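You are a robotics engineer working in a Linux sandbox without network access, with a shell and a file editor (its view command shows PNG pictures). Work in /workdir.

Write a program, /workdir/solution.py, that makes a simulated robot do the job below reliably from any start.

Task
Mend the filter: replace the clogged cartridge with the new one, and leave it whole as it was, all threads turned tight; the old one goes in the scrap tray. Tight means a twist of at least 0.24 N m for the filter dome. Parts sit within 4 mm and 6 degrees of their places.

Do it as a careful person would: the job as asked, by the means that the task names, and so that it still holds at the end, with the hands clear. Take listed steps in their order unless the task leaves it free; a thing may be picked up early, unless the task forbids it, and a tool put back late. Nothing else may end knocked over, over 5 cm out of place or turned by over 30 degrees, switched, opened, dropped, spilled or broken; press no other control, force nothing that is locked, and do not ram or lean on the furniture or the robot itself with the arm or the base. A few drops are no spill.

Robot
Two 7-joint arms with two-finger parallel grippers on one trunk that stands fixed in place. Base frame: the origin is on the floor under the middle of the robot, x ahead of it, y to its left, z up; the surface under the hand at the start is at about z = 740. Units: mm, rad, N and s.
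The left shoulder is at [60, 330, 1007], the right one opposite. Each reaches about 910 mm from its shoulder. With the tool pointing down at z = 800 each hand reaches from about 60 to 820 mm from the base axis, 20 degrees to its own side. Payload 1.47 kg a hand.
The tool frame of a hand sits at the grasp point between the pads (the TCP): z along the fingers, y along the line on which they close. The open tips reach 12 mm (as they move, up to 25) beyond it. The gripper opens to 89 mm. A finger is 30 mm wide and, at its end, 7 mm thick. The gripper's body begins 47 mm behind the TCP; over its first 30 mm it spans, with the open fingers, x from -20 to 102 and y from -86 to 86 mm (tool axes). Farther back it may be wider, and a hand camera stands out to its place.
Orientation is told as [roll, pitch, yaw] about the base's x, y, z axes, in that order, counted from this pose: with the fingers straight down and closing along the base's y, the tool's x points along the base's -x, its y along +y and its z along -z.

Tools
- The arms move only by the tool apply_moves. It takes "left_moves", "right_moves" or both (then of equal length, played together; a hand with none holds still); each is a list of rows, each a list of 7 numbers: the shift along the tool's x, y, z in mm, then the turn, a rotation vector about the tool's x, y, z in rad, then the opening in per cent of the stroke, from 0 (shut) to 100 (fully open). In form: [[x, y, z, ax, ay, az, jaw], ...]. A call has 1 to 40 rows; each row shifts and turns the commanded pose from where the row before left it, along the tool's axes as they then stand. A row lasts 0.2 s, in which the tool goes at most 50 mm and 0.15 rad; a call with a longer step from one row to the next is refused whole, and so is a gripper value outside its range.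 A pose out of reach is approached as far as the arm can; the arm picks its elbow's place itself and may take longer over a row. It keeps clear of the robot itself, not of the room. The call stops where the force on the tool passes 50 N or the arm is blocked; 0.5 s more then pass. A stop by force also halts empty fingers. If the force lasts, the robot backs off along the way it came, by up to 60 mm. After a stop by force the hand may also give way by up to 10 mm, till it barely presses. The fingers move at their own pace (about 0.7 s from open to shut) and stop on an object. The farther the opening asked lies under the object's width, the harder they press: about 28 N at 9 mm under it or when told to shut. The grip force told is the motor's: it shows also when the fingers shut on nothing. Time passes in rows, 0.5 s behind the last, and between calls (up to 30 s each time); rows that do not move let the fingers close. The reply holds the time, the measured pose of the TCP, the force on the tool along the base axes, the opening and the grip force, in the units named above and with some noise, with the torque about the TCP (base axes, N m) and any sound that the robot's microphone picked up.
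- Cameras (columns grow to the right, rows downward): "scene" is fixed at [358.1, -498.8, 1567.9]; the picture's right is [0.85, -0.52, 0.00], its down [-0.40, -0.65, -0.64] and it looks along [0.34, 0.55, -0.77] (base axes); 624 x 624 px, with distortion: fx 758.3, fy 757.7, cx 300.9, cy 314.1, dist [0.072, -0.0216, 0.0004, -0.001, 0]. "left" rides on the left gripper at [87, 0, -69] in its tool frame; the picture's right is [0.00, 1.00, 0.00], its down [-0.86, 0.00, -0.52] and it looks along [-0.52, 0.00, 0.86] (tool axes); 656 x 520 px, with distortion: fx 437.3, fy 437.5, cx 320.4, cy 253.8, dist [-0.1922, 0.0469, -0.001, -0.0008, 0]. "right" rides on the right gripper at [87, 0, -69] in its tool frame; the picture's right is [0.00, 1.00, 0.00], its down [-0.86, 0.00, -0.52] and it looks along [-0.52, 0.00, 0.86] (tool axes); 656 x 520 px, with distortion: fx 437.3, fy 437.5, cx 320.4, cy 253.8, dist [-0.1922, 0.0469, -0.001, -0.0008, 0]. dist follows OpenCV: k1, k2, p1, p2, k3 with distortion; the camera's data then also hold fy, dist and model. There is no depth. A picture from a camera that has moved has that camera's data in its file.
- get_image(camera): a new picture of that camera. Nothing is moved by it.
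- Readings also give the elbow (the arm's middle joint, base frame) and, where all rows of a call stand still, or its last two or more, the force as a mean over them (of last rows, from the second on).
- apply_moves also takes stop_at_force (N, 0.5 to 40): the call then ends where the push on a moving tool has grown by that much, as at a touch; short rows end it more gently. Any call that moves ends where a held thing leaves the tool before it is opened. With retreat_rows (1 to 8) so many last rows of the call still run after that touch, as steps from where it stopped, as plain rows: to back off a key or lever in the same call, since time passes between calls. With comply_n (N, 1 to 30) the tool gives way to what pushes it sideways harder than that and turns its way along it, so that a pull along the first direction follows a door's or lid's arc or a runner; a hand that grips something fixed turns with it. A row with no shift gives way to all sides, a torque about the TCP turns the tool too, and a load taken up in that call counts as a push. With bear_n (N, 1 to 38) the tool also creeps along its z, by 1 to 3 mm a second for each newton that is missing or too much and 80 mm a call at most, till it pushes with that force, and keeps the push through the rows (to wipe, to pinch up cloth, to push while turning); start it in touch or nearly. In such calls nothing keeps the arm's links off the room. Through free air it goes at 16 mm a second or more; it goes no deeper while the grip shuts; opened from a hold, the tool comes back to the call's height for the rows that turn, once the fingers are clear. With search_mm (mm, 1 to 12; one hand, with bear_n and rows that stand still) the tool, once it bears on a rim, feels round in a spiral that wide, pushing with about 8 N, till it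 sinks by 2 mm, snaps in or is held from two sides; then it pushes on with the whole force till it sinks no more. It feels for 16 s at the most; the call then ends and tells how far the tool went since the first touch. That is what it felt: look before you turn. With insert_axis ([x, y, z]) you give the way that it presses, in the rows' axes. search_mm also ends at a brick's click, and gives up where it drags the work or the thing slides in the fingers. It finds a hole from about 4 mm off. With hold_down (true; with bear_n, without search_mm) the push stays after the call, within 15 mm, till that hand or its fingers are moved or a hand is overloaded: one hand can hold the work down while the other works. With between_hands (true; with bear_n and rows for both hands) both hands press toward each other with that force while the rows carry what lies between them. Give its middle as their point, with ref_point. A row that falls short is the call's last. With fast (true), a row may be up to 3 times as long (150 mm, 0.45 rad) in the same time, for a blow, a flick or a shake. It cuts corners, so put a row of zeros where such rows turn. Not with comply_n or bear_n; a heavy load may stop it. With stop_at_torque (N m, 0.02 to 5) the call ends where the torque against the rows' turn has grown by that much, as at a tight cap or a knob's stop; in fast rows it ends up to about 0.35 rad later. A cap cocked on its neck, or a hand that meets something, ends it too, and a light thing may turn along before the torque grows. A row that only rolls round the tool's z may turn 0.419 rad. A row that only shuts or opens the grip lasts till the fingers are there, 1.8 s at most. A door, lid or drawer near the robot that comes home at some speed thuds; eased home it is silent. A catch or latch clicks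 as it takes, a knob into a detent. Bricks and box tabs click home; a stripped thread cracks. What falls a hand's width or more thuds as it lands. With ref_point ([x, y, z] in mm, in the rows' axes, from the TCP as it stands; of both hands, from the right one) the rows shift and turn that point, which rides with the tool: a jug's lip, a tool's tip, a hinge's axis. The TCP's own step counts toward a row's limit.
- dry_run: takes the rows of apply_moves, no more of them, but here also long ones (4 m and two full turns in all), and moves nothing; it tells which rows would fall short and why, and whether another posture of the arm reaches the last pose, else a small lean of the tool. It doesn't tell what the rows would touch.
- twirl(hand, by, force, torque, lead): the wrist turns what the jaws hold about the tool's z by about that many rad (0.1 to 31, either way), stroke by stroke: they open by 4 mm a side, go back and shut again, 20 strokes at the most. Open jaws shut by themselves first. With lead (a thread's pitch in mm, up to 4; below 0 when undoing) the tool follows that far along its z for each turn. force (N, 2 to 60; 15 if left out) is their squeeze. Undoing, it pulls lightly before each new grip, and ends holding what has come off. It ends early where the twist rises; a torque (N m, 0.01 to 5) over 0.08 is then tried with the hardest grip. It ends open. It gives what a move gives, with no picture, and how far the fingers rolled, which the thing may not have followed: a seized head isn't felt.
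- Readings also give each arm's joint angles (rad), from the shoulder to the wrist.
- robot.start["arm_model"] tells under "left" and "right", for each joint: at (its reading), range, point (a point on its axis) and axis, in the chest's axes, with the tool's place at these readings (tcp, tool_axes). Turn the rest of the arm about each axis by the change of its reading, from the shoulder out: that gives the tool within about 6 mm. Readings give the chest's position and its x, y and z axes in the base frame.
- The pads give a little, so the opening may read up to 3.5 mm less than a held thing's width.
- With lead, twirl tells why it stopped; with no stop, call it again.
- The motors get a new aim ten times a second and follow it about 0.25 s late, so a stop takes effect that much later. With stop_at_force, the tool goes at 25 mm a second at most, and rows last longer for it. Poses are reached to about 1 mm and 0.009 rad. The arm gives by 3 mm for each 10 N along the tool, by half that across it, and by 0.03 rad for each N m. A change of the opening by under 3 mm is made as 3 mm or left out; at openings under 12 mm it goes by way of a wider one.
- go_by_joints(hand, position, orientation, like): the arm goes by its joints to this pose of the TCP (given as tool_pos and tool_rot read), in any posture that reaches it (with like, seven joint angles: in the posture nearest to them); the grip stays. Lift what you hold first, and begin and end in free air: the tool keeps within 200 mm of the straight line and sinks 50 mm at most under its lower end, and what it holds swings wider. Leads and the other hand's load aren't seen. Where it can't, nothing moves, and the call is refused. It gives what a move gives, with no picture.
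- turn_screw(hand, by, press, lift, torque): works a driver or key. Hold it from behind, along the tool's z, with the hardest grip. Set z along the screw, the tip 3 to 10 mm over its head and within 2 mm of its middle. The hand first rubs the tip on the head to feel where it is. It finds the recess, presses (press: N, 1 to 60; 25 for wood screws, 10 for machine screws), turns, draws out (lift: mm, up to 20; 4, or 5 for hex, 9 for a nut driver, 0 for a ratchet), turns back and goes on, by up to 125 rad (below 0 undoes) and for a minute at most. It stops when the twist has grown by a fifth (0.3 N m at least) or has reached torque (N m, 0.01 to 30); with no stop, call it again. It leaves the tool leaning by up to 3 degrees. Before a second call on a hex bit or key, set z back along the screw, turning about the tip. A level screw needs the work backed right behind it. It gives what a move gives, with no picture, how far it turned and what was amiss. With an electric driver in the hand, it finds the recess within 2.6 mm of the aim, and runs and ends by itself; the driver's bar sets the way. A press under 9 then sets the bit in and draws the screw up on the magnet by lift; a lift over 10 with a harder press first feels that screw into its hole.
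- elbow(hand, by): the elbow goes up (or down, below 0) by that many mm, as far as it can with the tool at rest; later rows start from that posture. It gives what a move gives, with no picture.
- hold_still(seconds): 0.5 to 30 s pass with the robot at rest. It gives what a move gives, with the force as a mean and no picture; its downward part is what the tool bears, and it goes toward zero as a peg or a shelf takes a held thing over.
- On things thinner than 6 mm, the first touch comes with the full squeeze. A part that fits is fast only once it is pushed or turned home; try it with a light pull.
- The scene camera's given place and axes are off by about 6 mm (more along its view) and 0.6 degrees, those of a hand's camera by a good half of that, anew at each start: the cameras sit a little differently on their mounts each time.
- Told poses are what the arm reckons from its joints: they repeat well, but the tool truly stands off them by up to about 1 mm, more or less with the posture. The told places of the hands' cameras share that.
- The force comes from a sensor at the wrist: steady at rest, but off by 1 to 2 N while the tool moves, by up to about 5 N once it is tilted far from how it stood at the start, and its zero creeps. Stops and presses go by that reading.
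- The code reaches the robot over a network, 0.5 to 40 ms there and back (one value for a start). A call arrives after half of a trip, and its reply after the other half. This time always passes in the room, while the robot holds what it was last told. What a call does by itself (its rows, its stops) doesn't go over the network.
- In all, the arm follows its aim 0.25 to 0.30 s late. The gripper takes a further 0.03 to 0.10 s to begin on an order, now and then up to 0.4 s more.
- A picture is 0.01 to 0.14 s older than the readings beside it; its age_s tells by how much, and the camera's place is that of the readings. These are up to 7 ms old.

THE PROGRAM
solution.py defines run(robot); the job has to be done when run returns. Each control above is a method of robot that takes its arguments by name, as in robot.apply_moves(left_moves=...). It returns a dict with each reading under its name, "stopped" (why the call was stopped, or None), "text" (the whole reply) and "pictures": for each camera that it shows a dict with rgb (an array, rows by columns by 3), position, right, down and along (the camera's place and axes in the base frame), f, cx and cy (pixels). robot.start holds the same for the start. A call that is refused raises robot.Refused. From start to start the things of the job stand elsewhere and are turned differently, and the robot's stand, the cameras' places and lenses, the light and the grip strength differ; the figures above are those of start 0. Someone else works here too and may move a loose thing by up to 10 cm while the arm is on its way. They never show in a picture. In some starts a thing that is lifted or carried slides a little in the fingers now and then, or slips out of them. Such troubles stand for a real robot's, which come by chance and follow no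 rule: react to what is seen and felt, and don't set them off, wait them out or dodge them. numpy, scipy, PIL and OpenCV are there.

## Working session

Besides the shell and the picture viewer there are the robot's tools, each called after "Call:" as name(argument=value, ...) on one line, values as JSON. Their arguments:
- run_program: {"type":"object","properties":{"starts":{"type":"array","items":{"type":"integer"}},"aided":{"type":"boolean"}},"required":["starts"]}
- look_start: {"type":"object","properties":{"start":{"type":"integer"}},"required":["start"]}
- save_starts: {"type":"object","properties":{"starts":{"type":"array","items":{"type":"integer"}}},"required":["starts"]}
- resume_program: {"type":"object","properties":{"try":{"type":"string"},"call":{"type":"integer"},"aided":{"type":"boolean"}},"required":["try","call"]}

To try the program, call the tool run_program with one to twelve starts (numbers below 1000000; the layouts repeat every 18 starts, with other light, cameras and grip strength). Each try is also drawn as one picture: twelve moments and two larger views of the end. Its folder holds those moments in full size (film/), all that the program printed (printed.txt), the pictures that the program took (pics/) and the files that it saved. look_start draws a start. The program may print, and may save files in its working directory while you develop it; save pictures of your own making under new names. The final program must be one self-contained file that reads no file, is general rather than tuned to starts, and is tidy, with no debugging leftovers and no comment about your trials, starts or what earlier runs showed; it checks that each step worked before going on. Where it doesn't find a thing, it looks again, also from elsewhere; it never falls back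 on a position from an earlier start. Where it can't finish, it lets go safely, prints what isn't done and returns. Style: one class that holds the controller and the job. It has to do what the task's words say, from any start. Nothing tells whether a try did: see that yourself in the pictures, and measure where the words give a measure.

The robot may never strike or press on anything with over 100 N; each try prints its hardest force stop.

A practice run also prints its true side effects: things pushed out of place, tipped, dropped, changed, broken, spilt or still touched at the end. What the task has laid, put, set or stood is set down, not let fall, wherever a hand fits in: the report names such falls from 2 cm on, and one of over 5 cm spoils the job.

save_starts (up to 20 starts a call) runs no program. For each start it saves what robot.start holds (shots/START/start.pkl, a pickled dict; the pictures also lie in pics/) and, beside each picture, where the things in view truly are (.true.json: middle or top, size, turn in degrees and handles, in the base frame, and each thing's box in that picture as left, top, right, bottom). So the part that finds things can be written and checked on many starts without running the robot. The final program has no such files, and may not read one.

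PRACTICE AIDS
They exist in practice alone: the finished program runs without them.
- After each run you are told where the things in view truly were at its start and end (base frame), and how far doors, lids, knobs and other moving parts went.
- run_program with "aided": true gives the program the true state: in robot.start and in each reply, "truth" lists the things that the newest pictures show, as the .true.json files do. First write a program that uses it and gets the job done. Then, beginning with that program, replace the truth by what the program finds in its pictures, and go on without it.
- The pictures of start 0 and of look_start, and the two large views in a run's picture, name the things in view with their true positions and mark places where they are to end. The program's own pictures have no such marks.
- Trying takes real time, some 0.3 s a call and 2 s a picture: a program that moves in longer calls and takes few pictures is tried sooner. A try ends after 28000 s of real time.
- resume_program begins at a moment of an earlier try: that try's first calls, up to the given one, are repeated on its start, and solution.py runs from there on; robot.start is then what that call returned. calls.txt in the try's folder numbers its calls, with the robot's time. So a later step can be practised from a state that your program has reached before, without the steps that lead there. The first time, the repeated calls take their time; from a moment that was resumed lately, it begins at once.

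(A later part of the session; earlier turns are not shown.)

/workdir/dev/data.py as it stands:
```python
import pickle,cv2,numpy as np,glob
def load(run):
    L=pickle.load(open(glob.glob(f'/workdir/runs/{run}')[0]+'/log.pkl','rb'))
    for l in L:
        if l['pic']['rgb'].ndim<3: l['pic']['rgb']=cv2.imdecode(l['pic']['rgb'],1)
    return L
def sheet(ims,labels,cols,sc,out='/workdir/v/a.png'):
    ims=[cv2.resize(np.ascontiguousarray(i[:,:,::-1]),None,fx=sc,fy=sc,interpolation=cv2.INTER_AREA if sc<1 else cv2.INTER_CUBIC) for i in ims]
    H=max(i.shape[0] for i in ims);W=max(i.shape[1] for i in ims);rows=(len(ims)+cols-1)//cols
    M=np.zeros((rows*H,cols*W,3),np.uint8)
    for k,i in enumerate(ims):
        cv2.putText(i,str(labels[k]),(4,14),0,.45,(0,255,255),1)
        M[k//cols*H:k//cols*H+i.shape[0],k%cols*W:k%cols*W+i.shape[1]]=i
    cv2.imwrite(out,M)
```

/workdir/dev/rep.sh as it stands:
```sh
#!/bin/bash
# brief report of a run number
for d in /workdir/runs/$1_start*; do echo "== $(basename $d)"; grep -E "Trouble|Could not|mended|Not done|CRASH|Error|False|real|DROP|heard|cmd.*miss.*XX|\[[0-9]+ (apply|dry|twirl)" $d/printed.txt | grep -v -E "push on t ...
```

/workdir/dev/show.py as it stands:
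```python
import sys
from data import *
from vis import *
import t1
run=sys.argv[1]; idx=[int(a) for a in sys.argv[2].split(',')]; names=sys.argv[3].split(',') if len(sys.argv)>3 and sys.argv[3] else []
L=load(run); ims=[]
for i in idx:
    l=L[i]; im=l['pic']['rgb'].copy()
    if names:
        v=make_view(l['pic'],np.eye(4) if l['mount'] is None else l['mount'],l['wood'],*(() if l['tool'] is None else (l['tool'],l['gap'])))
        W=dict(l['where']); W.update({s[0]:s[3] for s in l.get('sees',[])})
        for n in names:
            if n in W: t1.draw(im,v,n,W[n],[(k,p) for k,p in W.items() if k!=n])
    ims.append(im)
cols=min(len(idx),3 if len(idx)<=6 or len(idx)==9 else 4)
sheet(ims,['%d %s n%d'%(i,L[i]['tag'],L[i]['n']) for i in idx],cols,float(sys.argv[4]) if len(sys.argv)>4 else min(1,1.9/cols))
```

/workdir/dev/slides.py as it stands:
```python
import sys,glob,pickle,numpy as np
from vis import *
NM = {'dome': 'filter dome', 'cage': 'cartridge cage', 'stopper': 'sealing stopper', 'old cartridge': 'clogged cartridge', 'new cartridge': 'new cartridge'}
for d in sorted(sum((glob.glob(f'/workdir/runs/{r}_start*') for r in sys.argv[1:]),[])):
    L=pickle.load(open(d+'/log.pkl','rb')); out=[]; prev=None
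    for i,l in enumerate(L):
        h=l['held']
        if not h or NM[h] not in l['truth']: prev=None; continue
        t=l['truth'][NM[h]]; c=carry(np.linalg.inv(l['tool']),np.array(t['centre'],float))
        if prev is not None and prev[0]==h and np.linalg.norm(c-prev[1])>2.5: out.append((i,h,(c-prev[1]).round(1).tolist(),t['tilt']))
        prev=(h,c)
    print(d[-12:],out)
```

Call:
run_program(starts=[4,5,13,6,7,8], aided=true)

```text
start 4: the program ran to its end; ended at 528 s after 226 calls; force stops 0; side effects: none; picture: runs/021_start4/film.png
truly, at the start (base frame, mm): water filter middle [715.0, 23.0, 810.0], turned -64.0 degrees; new cartridge middle [718.0, 298.0, 794.0], turned 72.0 degrees; cartridge cage middle [687.0, 61.0, 816.0], turned -64.0 degrees; filter dome middle [687.0, 61.0, 841.0], turned -64.0 degrees; clogged cartridge middle [687.0, 61.0, 814.0], turned -64.0 degrees; scrap top [645.0, -262.0, 744.0], turned -117.0 degrees
truly, at the end (base frame, mm): water filter middle [714.0, 24.0, 810.0], turned -64.0 degrees; new cartridge middle [687.0, 61.0, 814.0], turned 51.0 degrees; cartridge cage middle [687.0, 62.0, 816.0], turned -65.0 degrees; filter dome middle [687.0, 62.0, 841.0], turned 123.0 degrees; clogged cartridge middle [646.0, -262.0, 794.0], turned -113.0 degrees; scrap top [645.0, -262.0, 744.0], turned -117.0 degrees; network plug middle [616.0, -438.0, 746.0], turned 90.0 degrees; scrap tray middle [645.0, -262.0, 760.0], turned -117.0 degrees; network plug middle [616.0, -482.0, 746.0], turned 90.0 degrees; power plug middle [618.0, -538.0, 745.0], turned 90.0 degrees; power plug middle [618.0, -582.0, 745.0], turned 90.0 degrees; blue network lead middle [748.0, -460.0, 743.0]

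start 5: the program ran to its end; ended at 475 s after 208 calls; force stops 0; side effects: none; picture: runs/021_start5/film.png
truly, at the start (base frame, mm): water filter middle [644.0, 86.0, 810.0], turned -154.0 degrees; new cartridge middle [647.0, 359.0, 794.0], turned 125.0 degrees; cartridge cage middle [682.0, 113.0, 816.0], turned -154.0 degrees; filter dome middle [682.0, 113.0, 841.0], turned -154.0 degrees; clogged cartridge middle [682.0, 113.0, 814.0], turned -154.0 degrees; scrap top [629.0, -239.0, 744.0], turned -89.0 degrees
truly, at the end (base frame, mm): water filter middle [644.0, 86.0, 810.0], turned -154.0 degrees; new cartridge middle [683.0, 113.0, 814.0], turned 103.0 degrees; cartridge cage middle [682.0, 114.0, 816.0], turned -155.0 degrees; filter dome middle [682.0, 114.0, 841.0], turned 35.0 degrees; clogged cartridge middle [629.0, -240.0, 794.0], turned 158.0 degrees; scrap top [629.0, -239.0, 744.0], turned -89.0 degrees; scrap tray middle [629.0, -239.0, 760.0], turned -89.0 degrees; bottom letter boxes door middle [597.0, -556.0, 1070.0], turned to 0.0 degrees (shut 0.0, open 105.0); network plug middle [616.0, -388.0, 746.0], turned 90.0 degrees; network plug middle [616.0, -432.0, 746.0], turned 90.0 degrees; power plug middle [618.0, -488.0, 745.0], turned 90.0 degrees; steel dish middle [647.0, 359.0, 745.0], turned -55.0 degrees; power plug middle [618.0, -532.0, 745.0], turned 90.0 degrees; blue network lead middle [748.0, -410.0, 743.0]
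truly, parts that move: bottom letter boxes door turns from 0 (shut) to 105 (open) degrees: 0 at the start, 0 to 0 on the way, 0 at the end

start 13: the program ran to its end; ended at 476 s after 211 calls; force stops 0; side effects: none; picture: runs/021_start13/film.png
truly, at the start (base frame, mm): water filter middle [683.0, 115.0, 810.0], turned -111.0 degrees; new cartridge middle [579.0, 395.0, 794.0], turned 74.0 degrees; cartridge cage middle [692.0, 162.0, 816.0], turned -111.0 degrees; sealing stopper middle [692.0, 162.0, 865.0], turned -111.0 degrees; filter dome middle [692.0, 162.0, 841.0], turned -111.0 degrees; clogged cartridge middle [692.0, 162.0, 814.0], turned -111.0 degrees; scrap top [627.0, -145.0, 744.0], turned -97.0 degrees; scrap tray middle [627.0, -145.0, 760.0], turned -97.0 degrees; network plug middle [566.0, -338.0, 746.0], turned 90.0 degrees; steel dish middle [579.0, 395.0, 745.0], turned -106.0 degrees; network plug middle [566.0, -382.0, 746.0], turned 90.0 degrees; bottom letter boxes door middle [547.0, -506.0, 1070.0], turned to 0.0 degrees (shut 0.0, open 105.0)
truly, at the end (base frame, mm): water filter middle [683.0, 116.0, 810.0], turned -111.0 degrees; new cartridge middle [692.0, 162.0, 814.0], turned 52.0 degrees; cartridge cage middle [692.0, 162.0, 816.0], turned -111.0 degrees; sealing stopper middle [692.0, 162.0, 865.0], turned -111.0 degrees; filter dome middle [692.0, 162.0, 841.0], turned 78.0 degrees; clogged cartridge middle [628.0, -145.0, 794.0], turned -167.0 degrees; scrap top [627.0, -145.0, 744.0], turned -97.0 degrees; bottom letter boxes door middle [547.0, -506.0, 1070.0], turned to 0.0 degrees (shut 0.0, open 105.0); network plug middle [566.0, -338.0, 746.0], turned 90.0 degrees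; network plug middle [566.0, -382.0, 746.0], turned 90.0 degrees; scrap tray middle [627.0, -145.0, 760.0], turned -97.0 degrees; power plug middle [568.0, -438.0, 745.0], turned 90.0 degrees; power plug middle [568.0, -482.0, 745.0], turned 90.0 degrees; blue network lead middle [698.0, -360.0, 743.0]; steel dish middle [579.0, 395.0, 745.0], turned -106.0 degrees; black power lead middle [698.0, -460.0, 742.0]
truly, parts that move: bottom letter boxes door turns from 0 (shut) to 105 (open) degrees: 0 at the start, 0 to 0 on the way, 0 at the end

start 6: the program ran to its end; ended at 444 s after 193 calls; force stops 0; side effects: none; picture: runs/021_start6/film.png
truly, at the start (base frame, mm): water filter middle [598.0, 32.0, 810.0], turned -71.0 degrees; new cartridge middle [612.0, 245.0, 794.0], turned 109.0 degrees; cartridge cage middle [575.0, 73.0, 816.0], turned -71.0 degrees; filter dome middle [575.0, 73.0, 841.0], turned -71.0 degrees; clogged cartridge middle [575.0, 73.0, 814.0], turned -71.0 degrees; scrap top [600.0, -272.0, 744.0], turned -112.0 degrees; steel dish middle [612.0, 245.0, 745.0], turned -71.0 degrees; scrap tray middle [600.0, -272.0, 760.0], turned -112.0 degrees
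truly, at the end (base frame, mm): water filter middle [598.0, 33.0, 810.0], turned -71.0 degrees; new cartridge middle [576.0, 73.0, 814.0], turned 92.0 degrees; cartridge cage middle [576.0, 74.0, 816.0], turned -72.0 degrees; filter dome middle [575.0, 74.0, 841.0], turned 116.0 degrees; clogged cartridge middle [601.0, -272.0, 794.0], turned -102.0 degrees; scrap top [600.0, -272.0, 744.0], turned -112.0 degrees; scrap tray middle [600.0, -272.0, 760.0], turned -112.0 degrees; network plug middle [616.0, -488.0, 746.0], turned 90.0 degrees; steel dish middle [612.0, 245.0, 745.0], turned -71.0 degrees; network plug middle [616.0, -532.0, 746.0], turned 90.0 degrees; power plug middle [618.0, -588.0, 745.0], turned 90.0 degrees; blue network lead middle [748.0, -510.0, 743.0]

start 7: the program ran to its end; ended at 451 s after 193 calls; force stops 0; side effects: none; picture: runs/021_start7/film.png
truly, at the start (base frame, mm): water filter middle [591.0, -65.0, 810.0], turned -85.0 degrees; new cartridge middle [630.0, 330.0, 794.0], turned 61.0 degrees; cartridge cage middle [578.0, -19.0, 816.0], turned -85.0 degrees; filter dome middle [578.0, -19.0, 841.0], turned -85.0 degrees; clogged cartridge middle [578.0, -19.0, 814.0], turned -85.0 degrees; scrap top [573.0, -300.0, 744.0], turned -92.0 degrees; scrap tray middle [573.0, -300.0, 760.0], turned -92.0 degrees; network plug middle [566.0, -438.0, 746.0], turned 90.0 degrees; bottom letter boxes door middle [547.0, -606.0, 1070.0], turned to 0.0 degrees (shut 0.0, open 105.0)
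truly, at the end (base frame, mm): water filter middle [592.0, -64.0, 810.0], turned -86.0 degrees; new cartridge middle [582.0, -18.0, 814.0], turned 27.0 degrees; cartridge cage middle [582.0, -19.0, 816.0], turned -84.0 degrees; filter dome middle [581.0, -18.0, 841.0], turned 100.0 degrees; clogged cartridge middle [574.0, -301.0, 794.0], turned -112.0 degrees; scrap top [573.0, -300.0, 744.0], turned -92.0 degrees; bottom letter boxes door middle [547.0, -606.0, 1070.0], turned to 0.0 degrees (shut 0.0, open 105.0); network plug middle [566.0, -438.0, 746.0], turned 90.0 degrees; scrap tray middle [573.0, -300.0, 760.0], turned -92.0 degrees; network plug middle [566.0, -482.0, 746.0], turned 90.0 degrees; power plug middle [568.0, -538.0, 745.0], turned 90.0 degrees; power plug middle [568.0, -582.0, 745.0], turned 90.0 degrees; blue network lead middle [698.0, -460.0, 743.0]; black power lead middle [698.0, -560.0, 742.0]
truly, parts that move: bottom letter boxes door turns from 0 (shut) to 105 (open) degrees: 0 at the start, 0 to 0 on the way, 0 at the end

start 8: the program ran to its end; ended at 439 s after 183 calls; force stops 0; side effects: none; picture: runs/021_start8/film.png
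truly, at the start (base frame, mm): water filter middle [589.0, -50.0, 810.0], turned -101.0 degrees; new cartridge middle [673.0, 279.0, 794.0], turned 100.0 degrees; cartridge cage middle [589.0, -3.0, 816.0], turned -101.0 degrees; filter dome middle [589.0, -3.0, 841.0], turned -101.0 degrees; clogged cartridge middle [589.0, -3.0, 814.0], turned -101.0 degrees; scrap top [627.0, -296.0, 744.0], turned -63.0 degrees; steel dish middle [673.0, 279.0, 745.0], turned -80.0 degrees
truly, at the end (base frame, mm): water filter middle [589.0, -50.0, 810.0], turned -101.0 degrees; new cartridge middle [589.0, -3.0, 814.0], turned 72.0 degrees; cartridge cage middle [590.0, -3.0, 816.0], turned -101.0 degrees; filter dome middle [589.0, -3.0, 841.0], turned 85.0 degrees; clogged cartridge middle [628.0, -296.0, 794.0], turned -130.0 degrees; scrap top [627.0, -296.0, 744.0], turned -63.0 degrees; network plug middle [566.0, -438.0, 746.0], turned 90.0 degrees; scrap tray middle [627.0, -296.0, 760.0], turned -63.0 degrees; network plug middle [566.0, -482.0, 746.0], turned 90.0 degrees; power plug middle [568.0, -538.0, 745.0], turned 90.0 degrees; power plug middle [568.0, -582.0, 745.0], turned 90.0 degrees; blue network lead middle [698.0, -460.0, 743.0]; black power lead middle [698.0, -560.0, 742.0]
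```

```bash
cd /workdir && dev/rep.sh 021; cd dev; python3 slides.py 021; grep -c elbow\] ../runs/021*/printed.txt; grep -c elbow ../runs/021*/calls.txt
```

```text
== 021_start13
  80   202   pic24 sees old cartridge False sh 0.33/0.39 ag 0.26 at [690.3, 161.1, 816.2] tilt 0.0 moved [0.0, 0.0, 0.0] ERR [-1.6, -0.9, 41.3] tilt 0/0
The filter is mended.
real 597 s cpu 18
0:survey, 26:clr dome, 47:clr cage, 68:scrap old c, 89:scrap old c, 111:mount new c, 133:mount cage, 156:mount dome, 178:tighten, 210:end, 
-0.01 0.17 0.19 0.24 0.27 0.29 0.33 
== 021_start4
      [40 apply_moves] stopped in row 11 (left hand): the held thing left the tool; the commanded pose is now the measured one
Trouble: the dome slipped out of the fingers
The filter is mended.
real 644 s cpu 24
0:survey, 26:clr dome, 44:check base, 46:check dome, 58:check cage, 60:check stopper, 62:check new c, 64:check old c, 64:check tray, 67:clr cage, 89:scrap old c, 107:scrap old c, 127:mount new c, 147:mount cage, 168:mount dome, 191:tighten, 225:end, 
0.01 0.21 0.24 0.28 0.32 0.34 0.38 
== 021_start5
The filter is mended.
real 599 s cpu 16
0:survey, 25:clr dome, 46:clr cage, 67:scrap old c, 88:scrap old c, 110:mount new c, 132:mount cage, 153:mount dome, 175:tighten, 207:end, 
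0.0 0.17 0.2 0.23 0.27 0.33 0.35 
== 021_start6
The filter is mended.
real 554 s cpu 15
0:survey, 25:clr dome, 45:clr cage, 63:scrap old c, 83:mount new c, 108:mount cage, 136:mount dome, 158:tighten, 192:end, 
-0.01 0.19 0.24 0.25 0.27 0.31 0.37 
== 021_start7
The filter is mended.
real 560 s cpu 15
0:survey, 25:clr dome, 46:clr cage, 67:scrap old c, 86:mount new c, 111:mount cage, 134:mount dome, 158:tighten, 192:end, 
0.01 0.19 0.25 0.29 0.3 0.35 0.4 
== 021_start8
The filter is mended.
real 551 s cpu 15
0:survey, 25:clr dome, 45:clr cage, 63:scrap old c, 83:mount new c, 106:mount cage, 127:mount dome, 146:tighten, 182:end, 
0.0 0.17 0.21 0.23 0.29 0.32 0.33 0.38 
/021_start13 []
s/021_start4 []
s/021_start5 []
s/021_start6 []
s/021_start7 []
s/021_start8 []
../runs/021_start13/printed.txt:1
../runs/021_start4/printed.txt:1
../runs/021_start5/printed.txt:0
../runs/021_start6/printed.txt:0
../runs/021_start7/printed.txt:0
../runs/021_start8/printed.txt:0
../runs/021_start13/calls.txt:1
../runs/021_start4/calls.txt:1
../runs/021_start5/calls.txt:0
../runs/021_start6/calls.txt:0
../runs/021_start7/calls.txt:0
../runs/021_start8/calls.txt:0
```

```bash
cd /workdir && awk '/^ *[0-9]+ +[0-9]+ /{n=$1} n>=76 && n<=90' runs/021_start13/printed.txt | cut -c1-170 ; awk '/^ *[0-9]+ +[0-9]+ /{n=$1} n>=35 && n<=58' runs/021_start4/printed.txt | cut -c1-170; grep -h "elbow\]" runs/021*/printed.txt; cd dev; python3 show.py 021_start4 17,18,19,20,21,22 dome
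```

```text
  77   199   shut 42.0 [690.5, 160.9, 841.7, 0.0, 0.0, 0.24] F [0.4, 0.2, 0.0]
  78   200   feel [690.7, 161.4, 854.3] short 0.8 F [0.4, 0.0, -1.1] foot [690.9, 161.5, 776.8]
  79   202   travel left [690.1, 161.0, 893.7, 0.0, -0.0, 0.24] goal z 864 elbow [288.0, 293.0, 1195.0] q7 -2.6
  80   202   pic24 sees old cartridge False sh 0.33/0.39 ag 0.26 at [690.3, 161.1, 816.2] tilt 0.0 moved [0.0, 0.0, 0.0] ERR [-1.6, -0.9, 41.3] tilt 0/0
    best_fit old cartridge 1 views 104 poses q 0.74 ([690.0, 161.0, 826.0], 0) 1.7s
  82   210   travel left [379.5, 15.1, 887.6, 0.0, -0.01, -0.28] goal z 858 elbow [107.0, 290.0, 1298.0] q7 -2.6
  83   210   pic25 sees old cartridge True sh 0.73/0.85 ag 0.79 at [380.6, 14.9, 768.6] tilt 0.2 moved [0.7, -0.6, -0.7] ERR [-1.4, -0.3, -0.3] tilt 0/0
  85   214   feel [378.4, 15.7, 858.9] short 7.9 F [0.2, 0.0, 0.7] foot [379.5, 15.2, 739.9]
  89   218   pic26 sees old cartridge True sh 0.77/0.83 ag 0.88 at [379.6, 15.1, 740.1] tilt 0.0 moved [0.1, -0.1, 0.1] ERR [-0.4, -0.9, 0.2] tilt 0/0
  89   218 STEP scrap old cartridge
  90   224   travel left [469.5, 355.1, 1029.9, 0.0, -0.0, 0.86] goal z 1030 elbow [44.0, 324.0, 1304.0] q7 -2.4
  35   137   feel [686.3, 61.5, 948.8] short 0.4 F [-0.2, -0.2, -1.7] foot [685.4, 60.6, 791.0]
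  36   141   travel left [672.2, 68.4, 1066.3, -0.05, -0.09, 5.5] goal z 959 elbow [270.0, 221.0, 1187.0] q7 2.7
  37   141   pic14 sees dome True sh 0.52/0.80 ag 0.75 at [686.4, 62.8, 908.6] tilt 5.7 moved [1.5, 1.9, -0.5] ERR [-0.6, 0.8, -0.4] tilt 6/6
      [40 apply_moves] stopped in row 11 (left hand): the held thing left the tool; the commanded pose is now the measured one
  41   157   travel left [535.7, -5.7, 929.7, -0.01, 0.0, -0.11] goal z 898 elbow [212.0, 263.0, 1254.0] q7 -2.5
Trouble: the dome slipped out of the fingers
  41   157 RECOVER
  44   161 STEP check base
  45   165   travel left [686.7, 61.9, 912.5, 0.0, -0.0, 0.1] goal z 913 elbow [303.0, 249.0, 1159.0] q7 -2.6
  46   165   pic15 sees base True sh 0.69/0.69 ag 0.84 at [686.1, 62.1, 739.5] tilt 0.0 moved [-0.2, 0.1, -0.0] ERR [-1.4, 1.0, -0.5] tilt 0/0
  46   165 STEP check dome
  46   165  locate dome
  47   167   travel right [470.6, -346.1, 1030.0, 0.0, -0.0, -0.84] goal z 1030 elbow [46.0, -380.0, 1300.0] q7 -2.2
  48   171   travel left [495.1, -4.8, 1020.4, 0.0, -0.0, -0.16] goal z 1020 elbow [172.0, 276.0, 1277.0] q7 -2.6
    best_fit dome 1 views 36 poses q 0.41 ([533.0, -8.0, 816.0], 1) 0.6s
    best_fit dome 1 views 36 poses q 0.33 ([709.0, 569.0, 779.0], 89) 0.6s
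  51   176   travel left [484.4, 27.5, 955.2, -0.17, -0.24, -0.12] goal z 955 elbow [100.0, 300.0, 1300.0] q7 -2.7
  53   181   travel left [525.0, -2.1, 937.2, 0.0, -0.0, 2.08] goal z 937 elbow [196.0, 257.0, 1262.0] q7 -0.4
  55   184   travel left [525.0, -2.2, 937.6, 0.0, -0.0, 0.98] goal z 937 elbow [204.0, 267.0, 1260.0] q7 -1.4
  57   188   travel left [525.1, -1.8, 937.0, 0.0, -0.0, -0.12] goal z 937 elbow [211.0, 276.0, 1258.0] q7 -2.5
    best_fit dome 4 views 36 poses q 0.49 ([534.0, -7.0, 815.0], 0) 2.3s
  58   188  located dome True pic21 [533.9, -6.8, 740.0] ERR [-1.1, 0.2, 0.3] tilt 0/0
  58   188 STEP check cage
      [10 elbow] left hand out of reach, approached as far as the arm can: row 1
      [22 elbow] left hand out of reach, approached as far as the arm can: row 1
```

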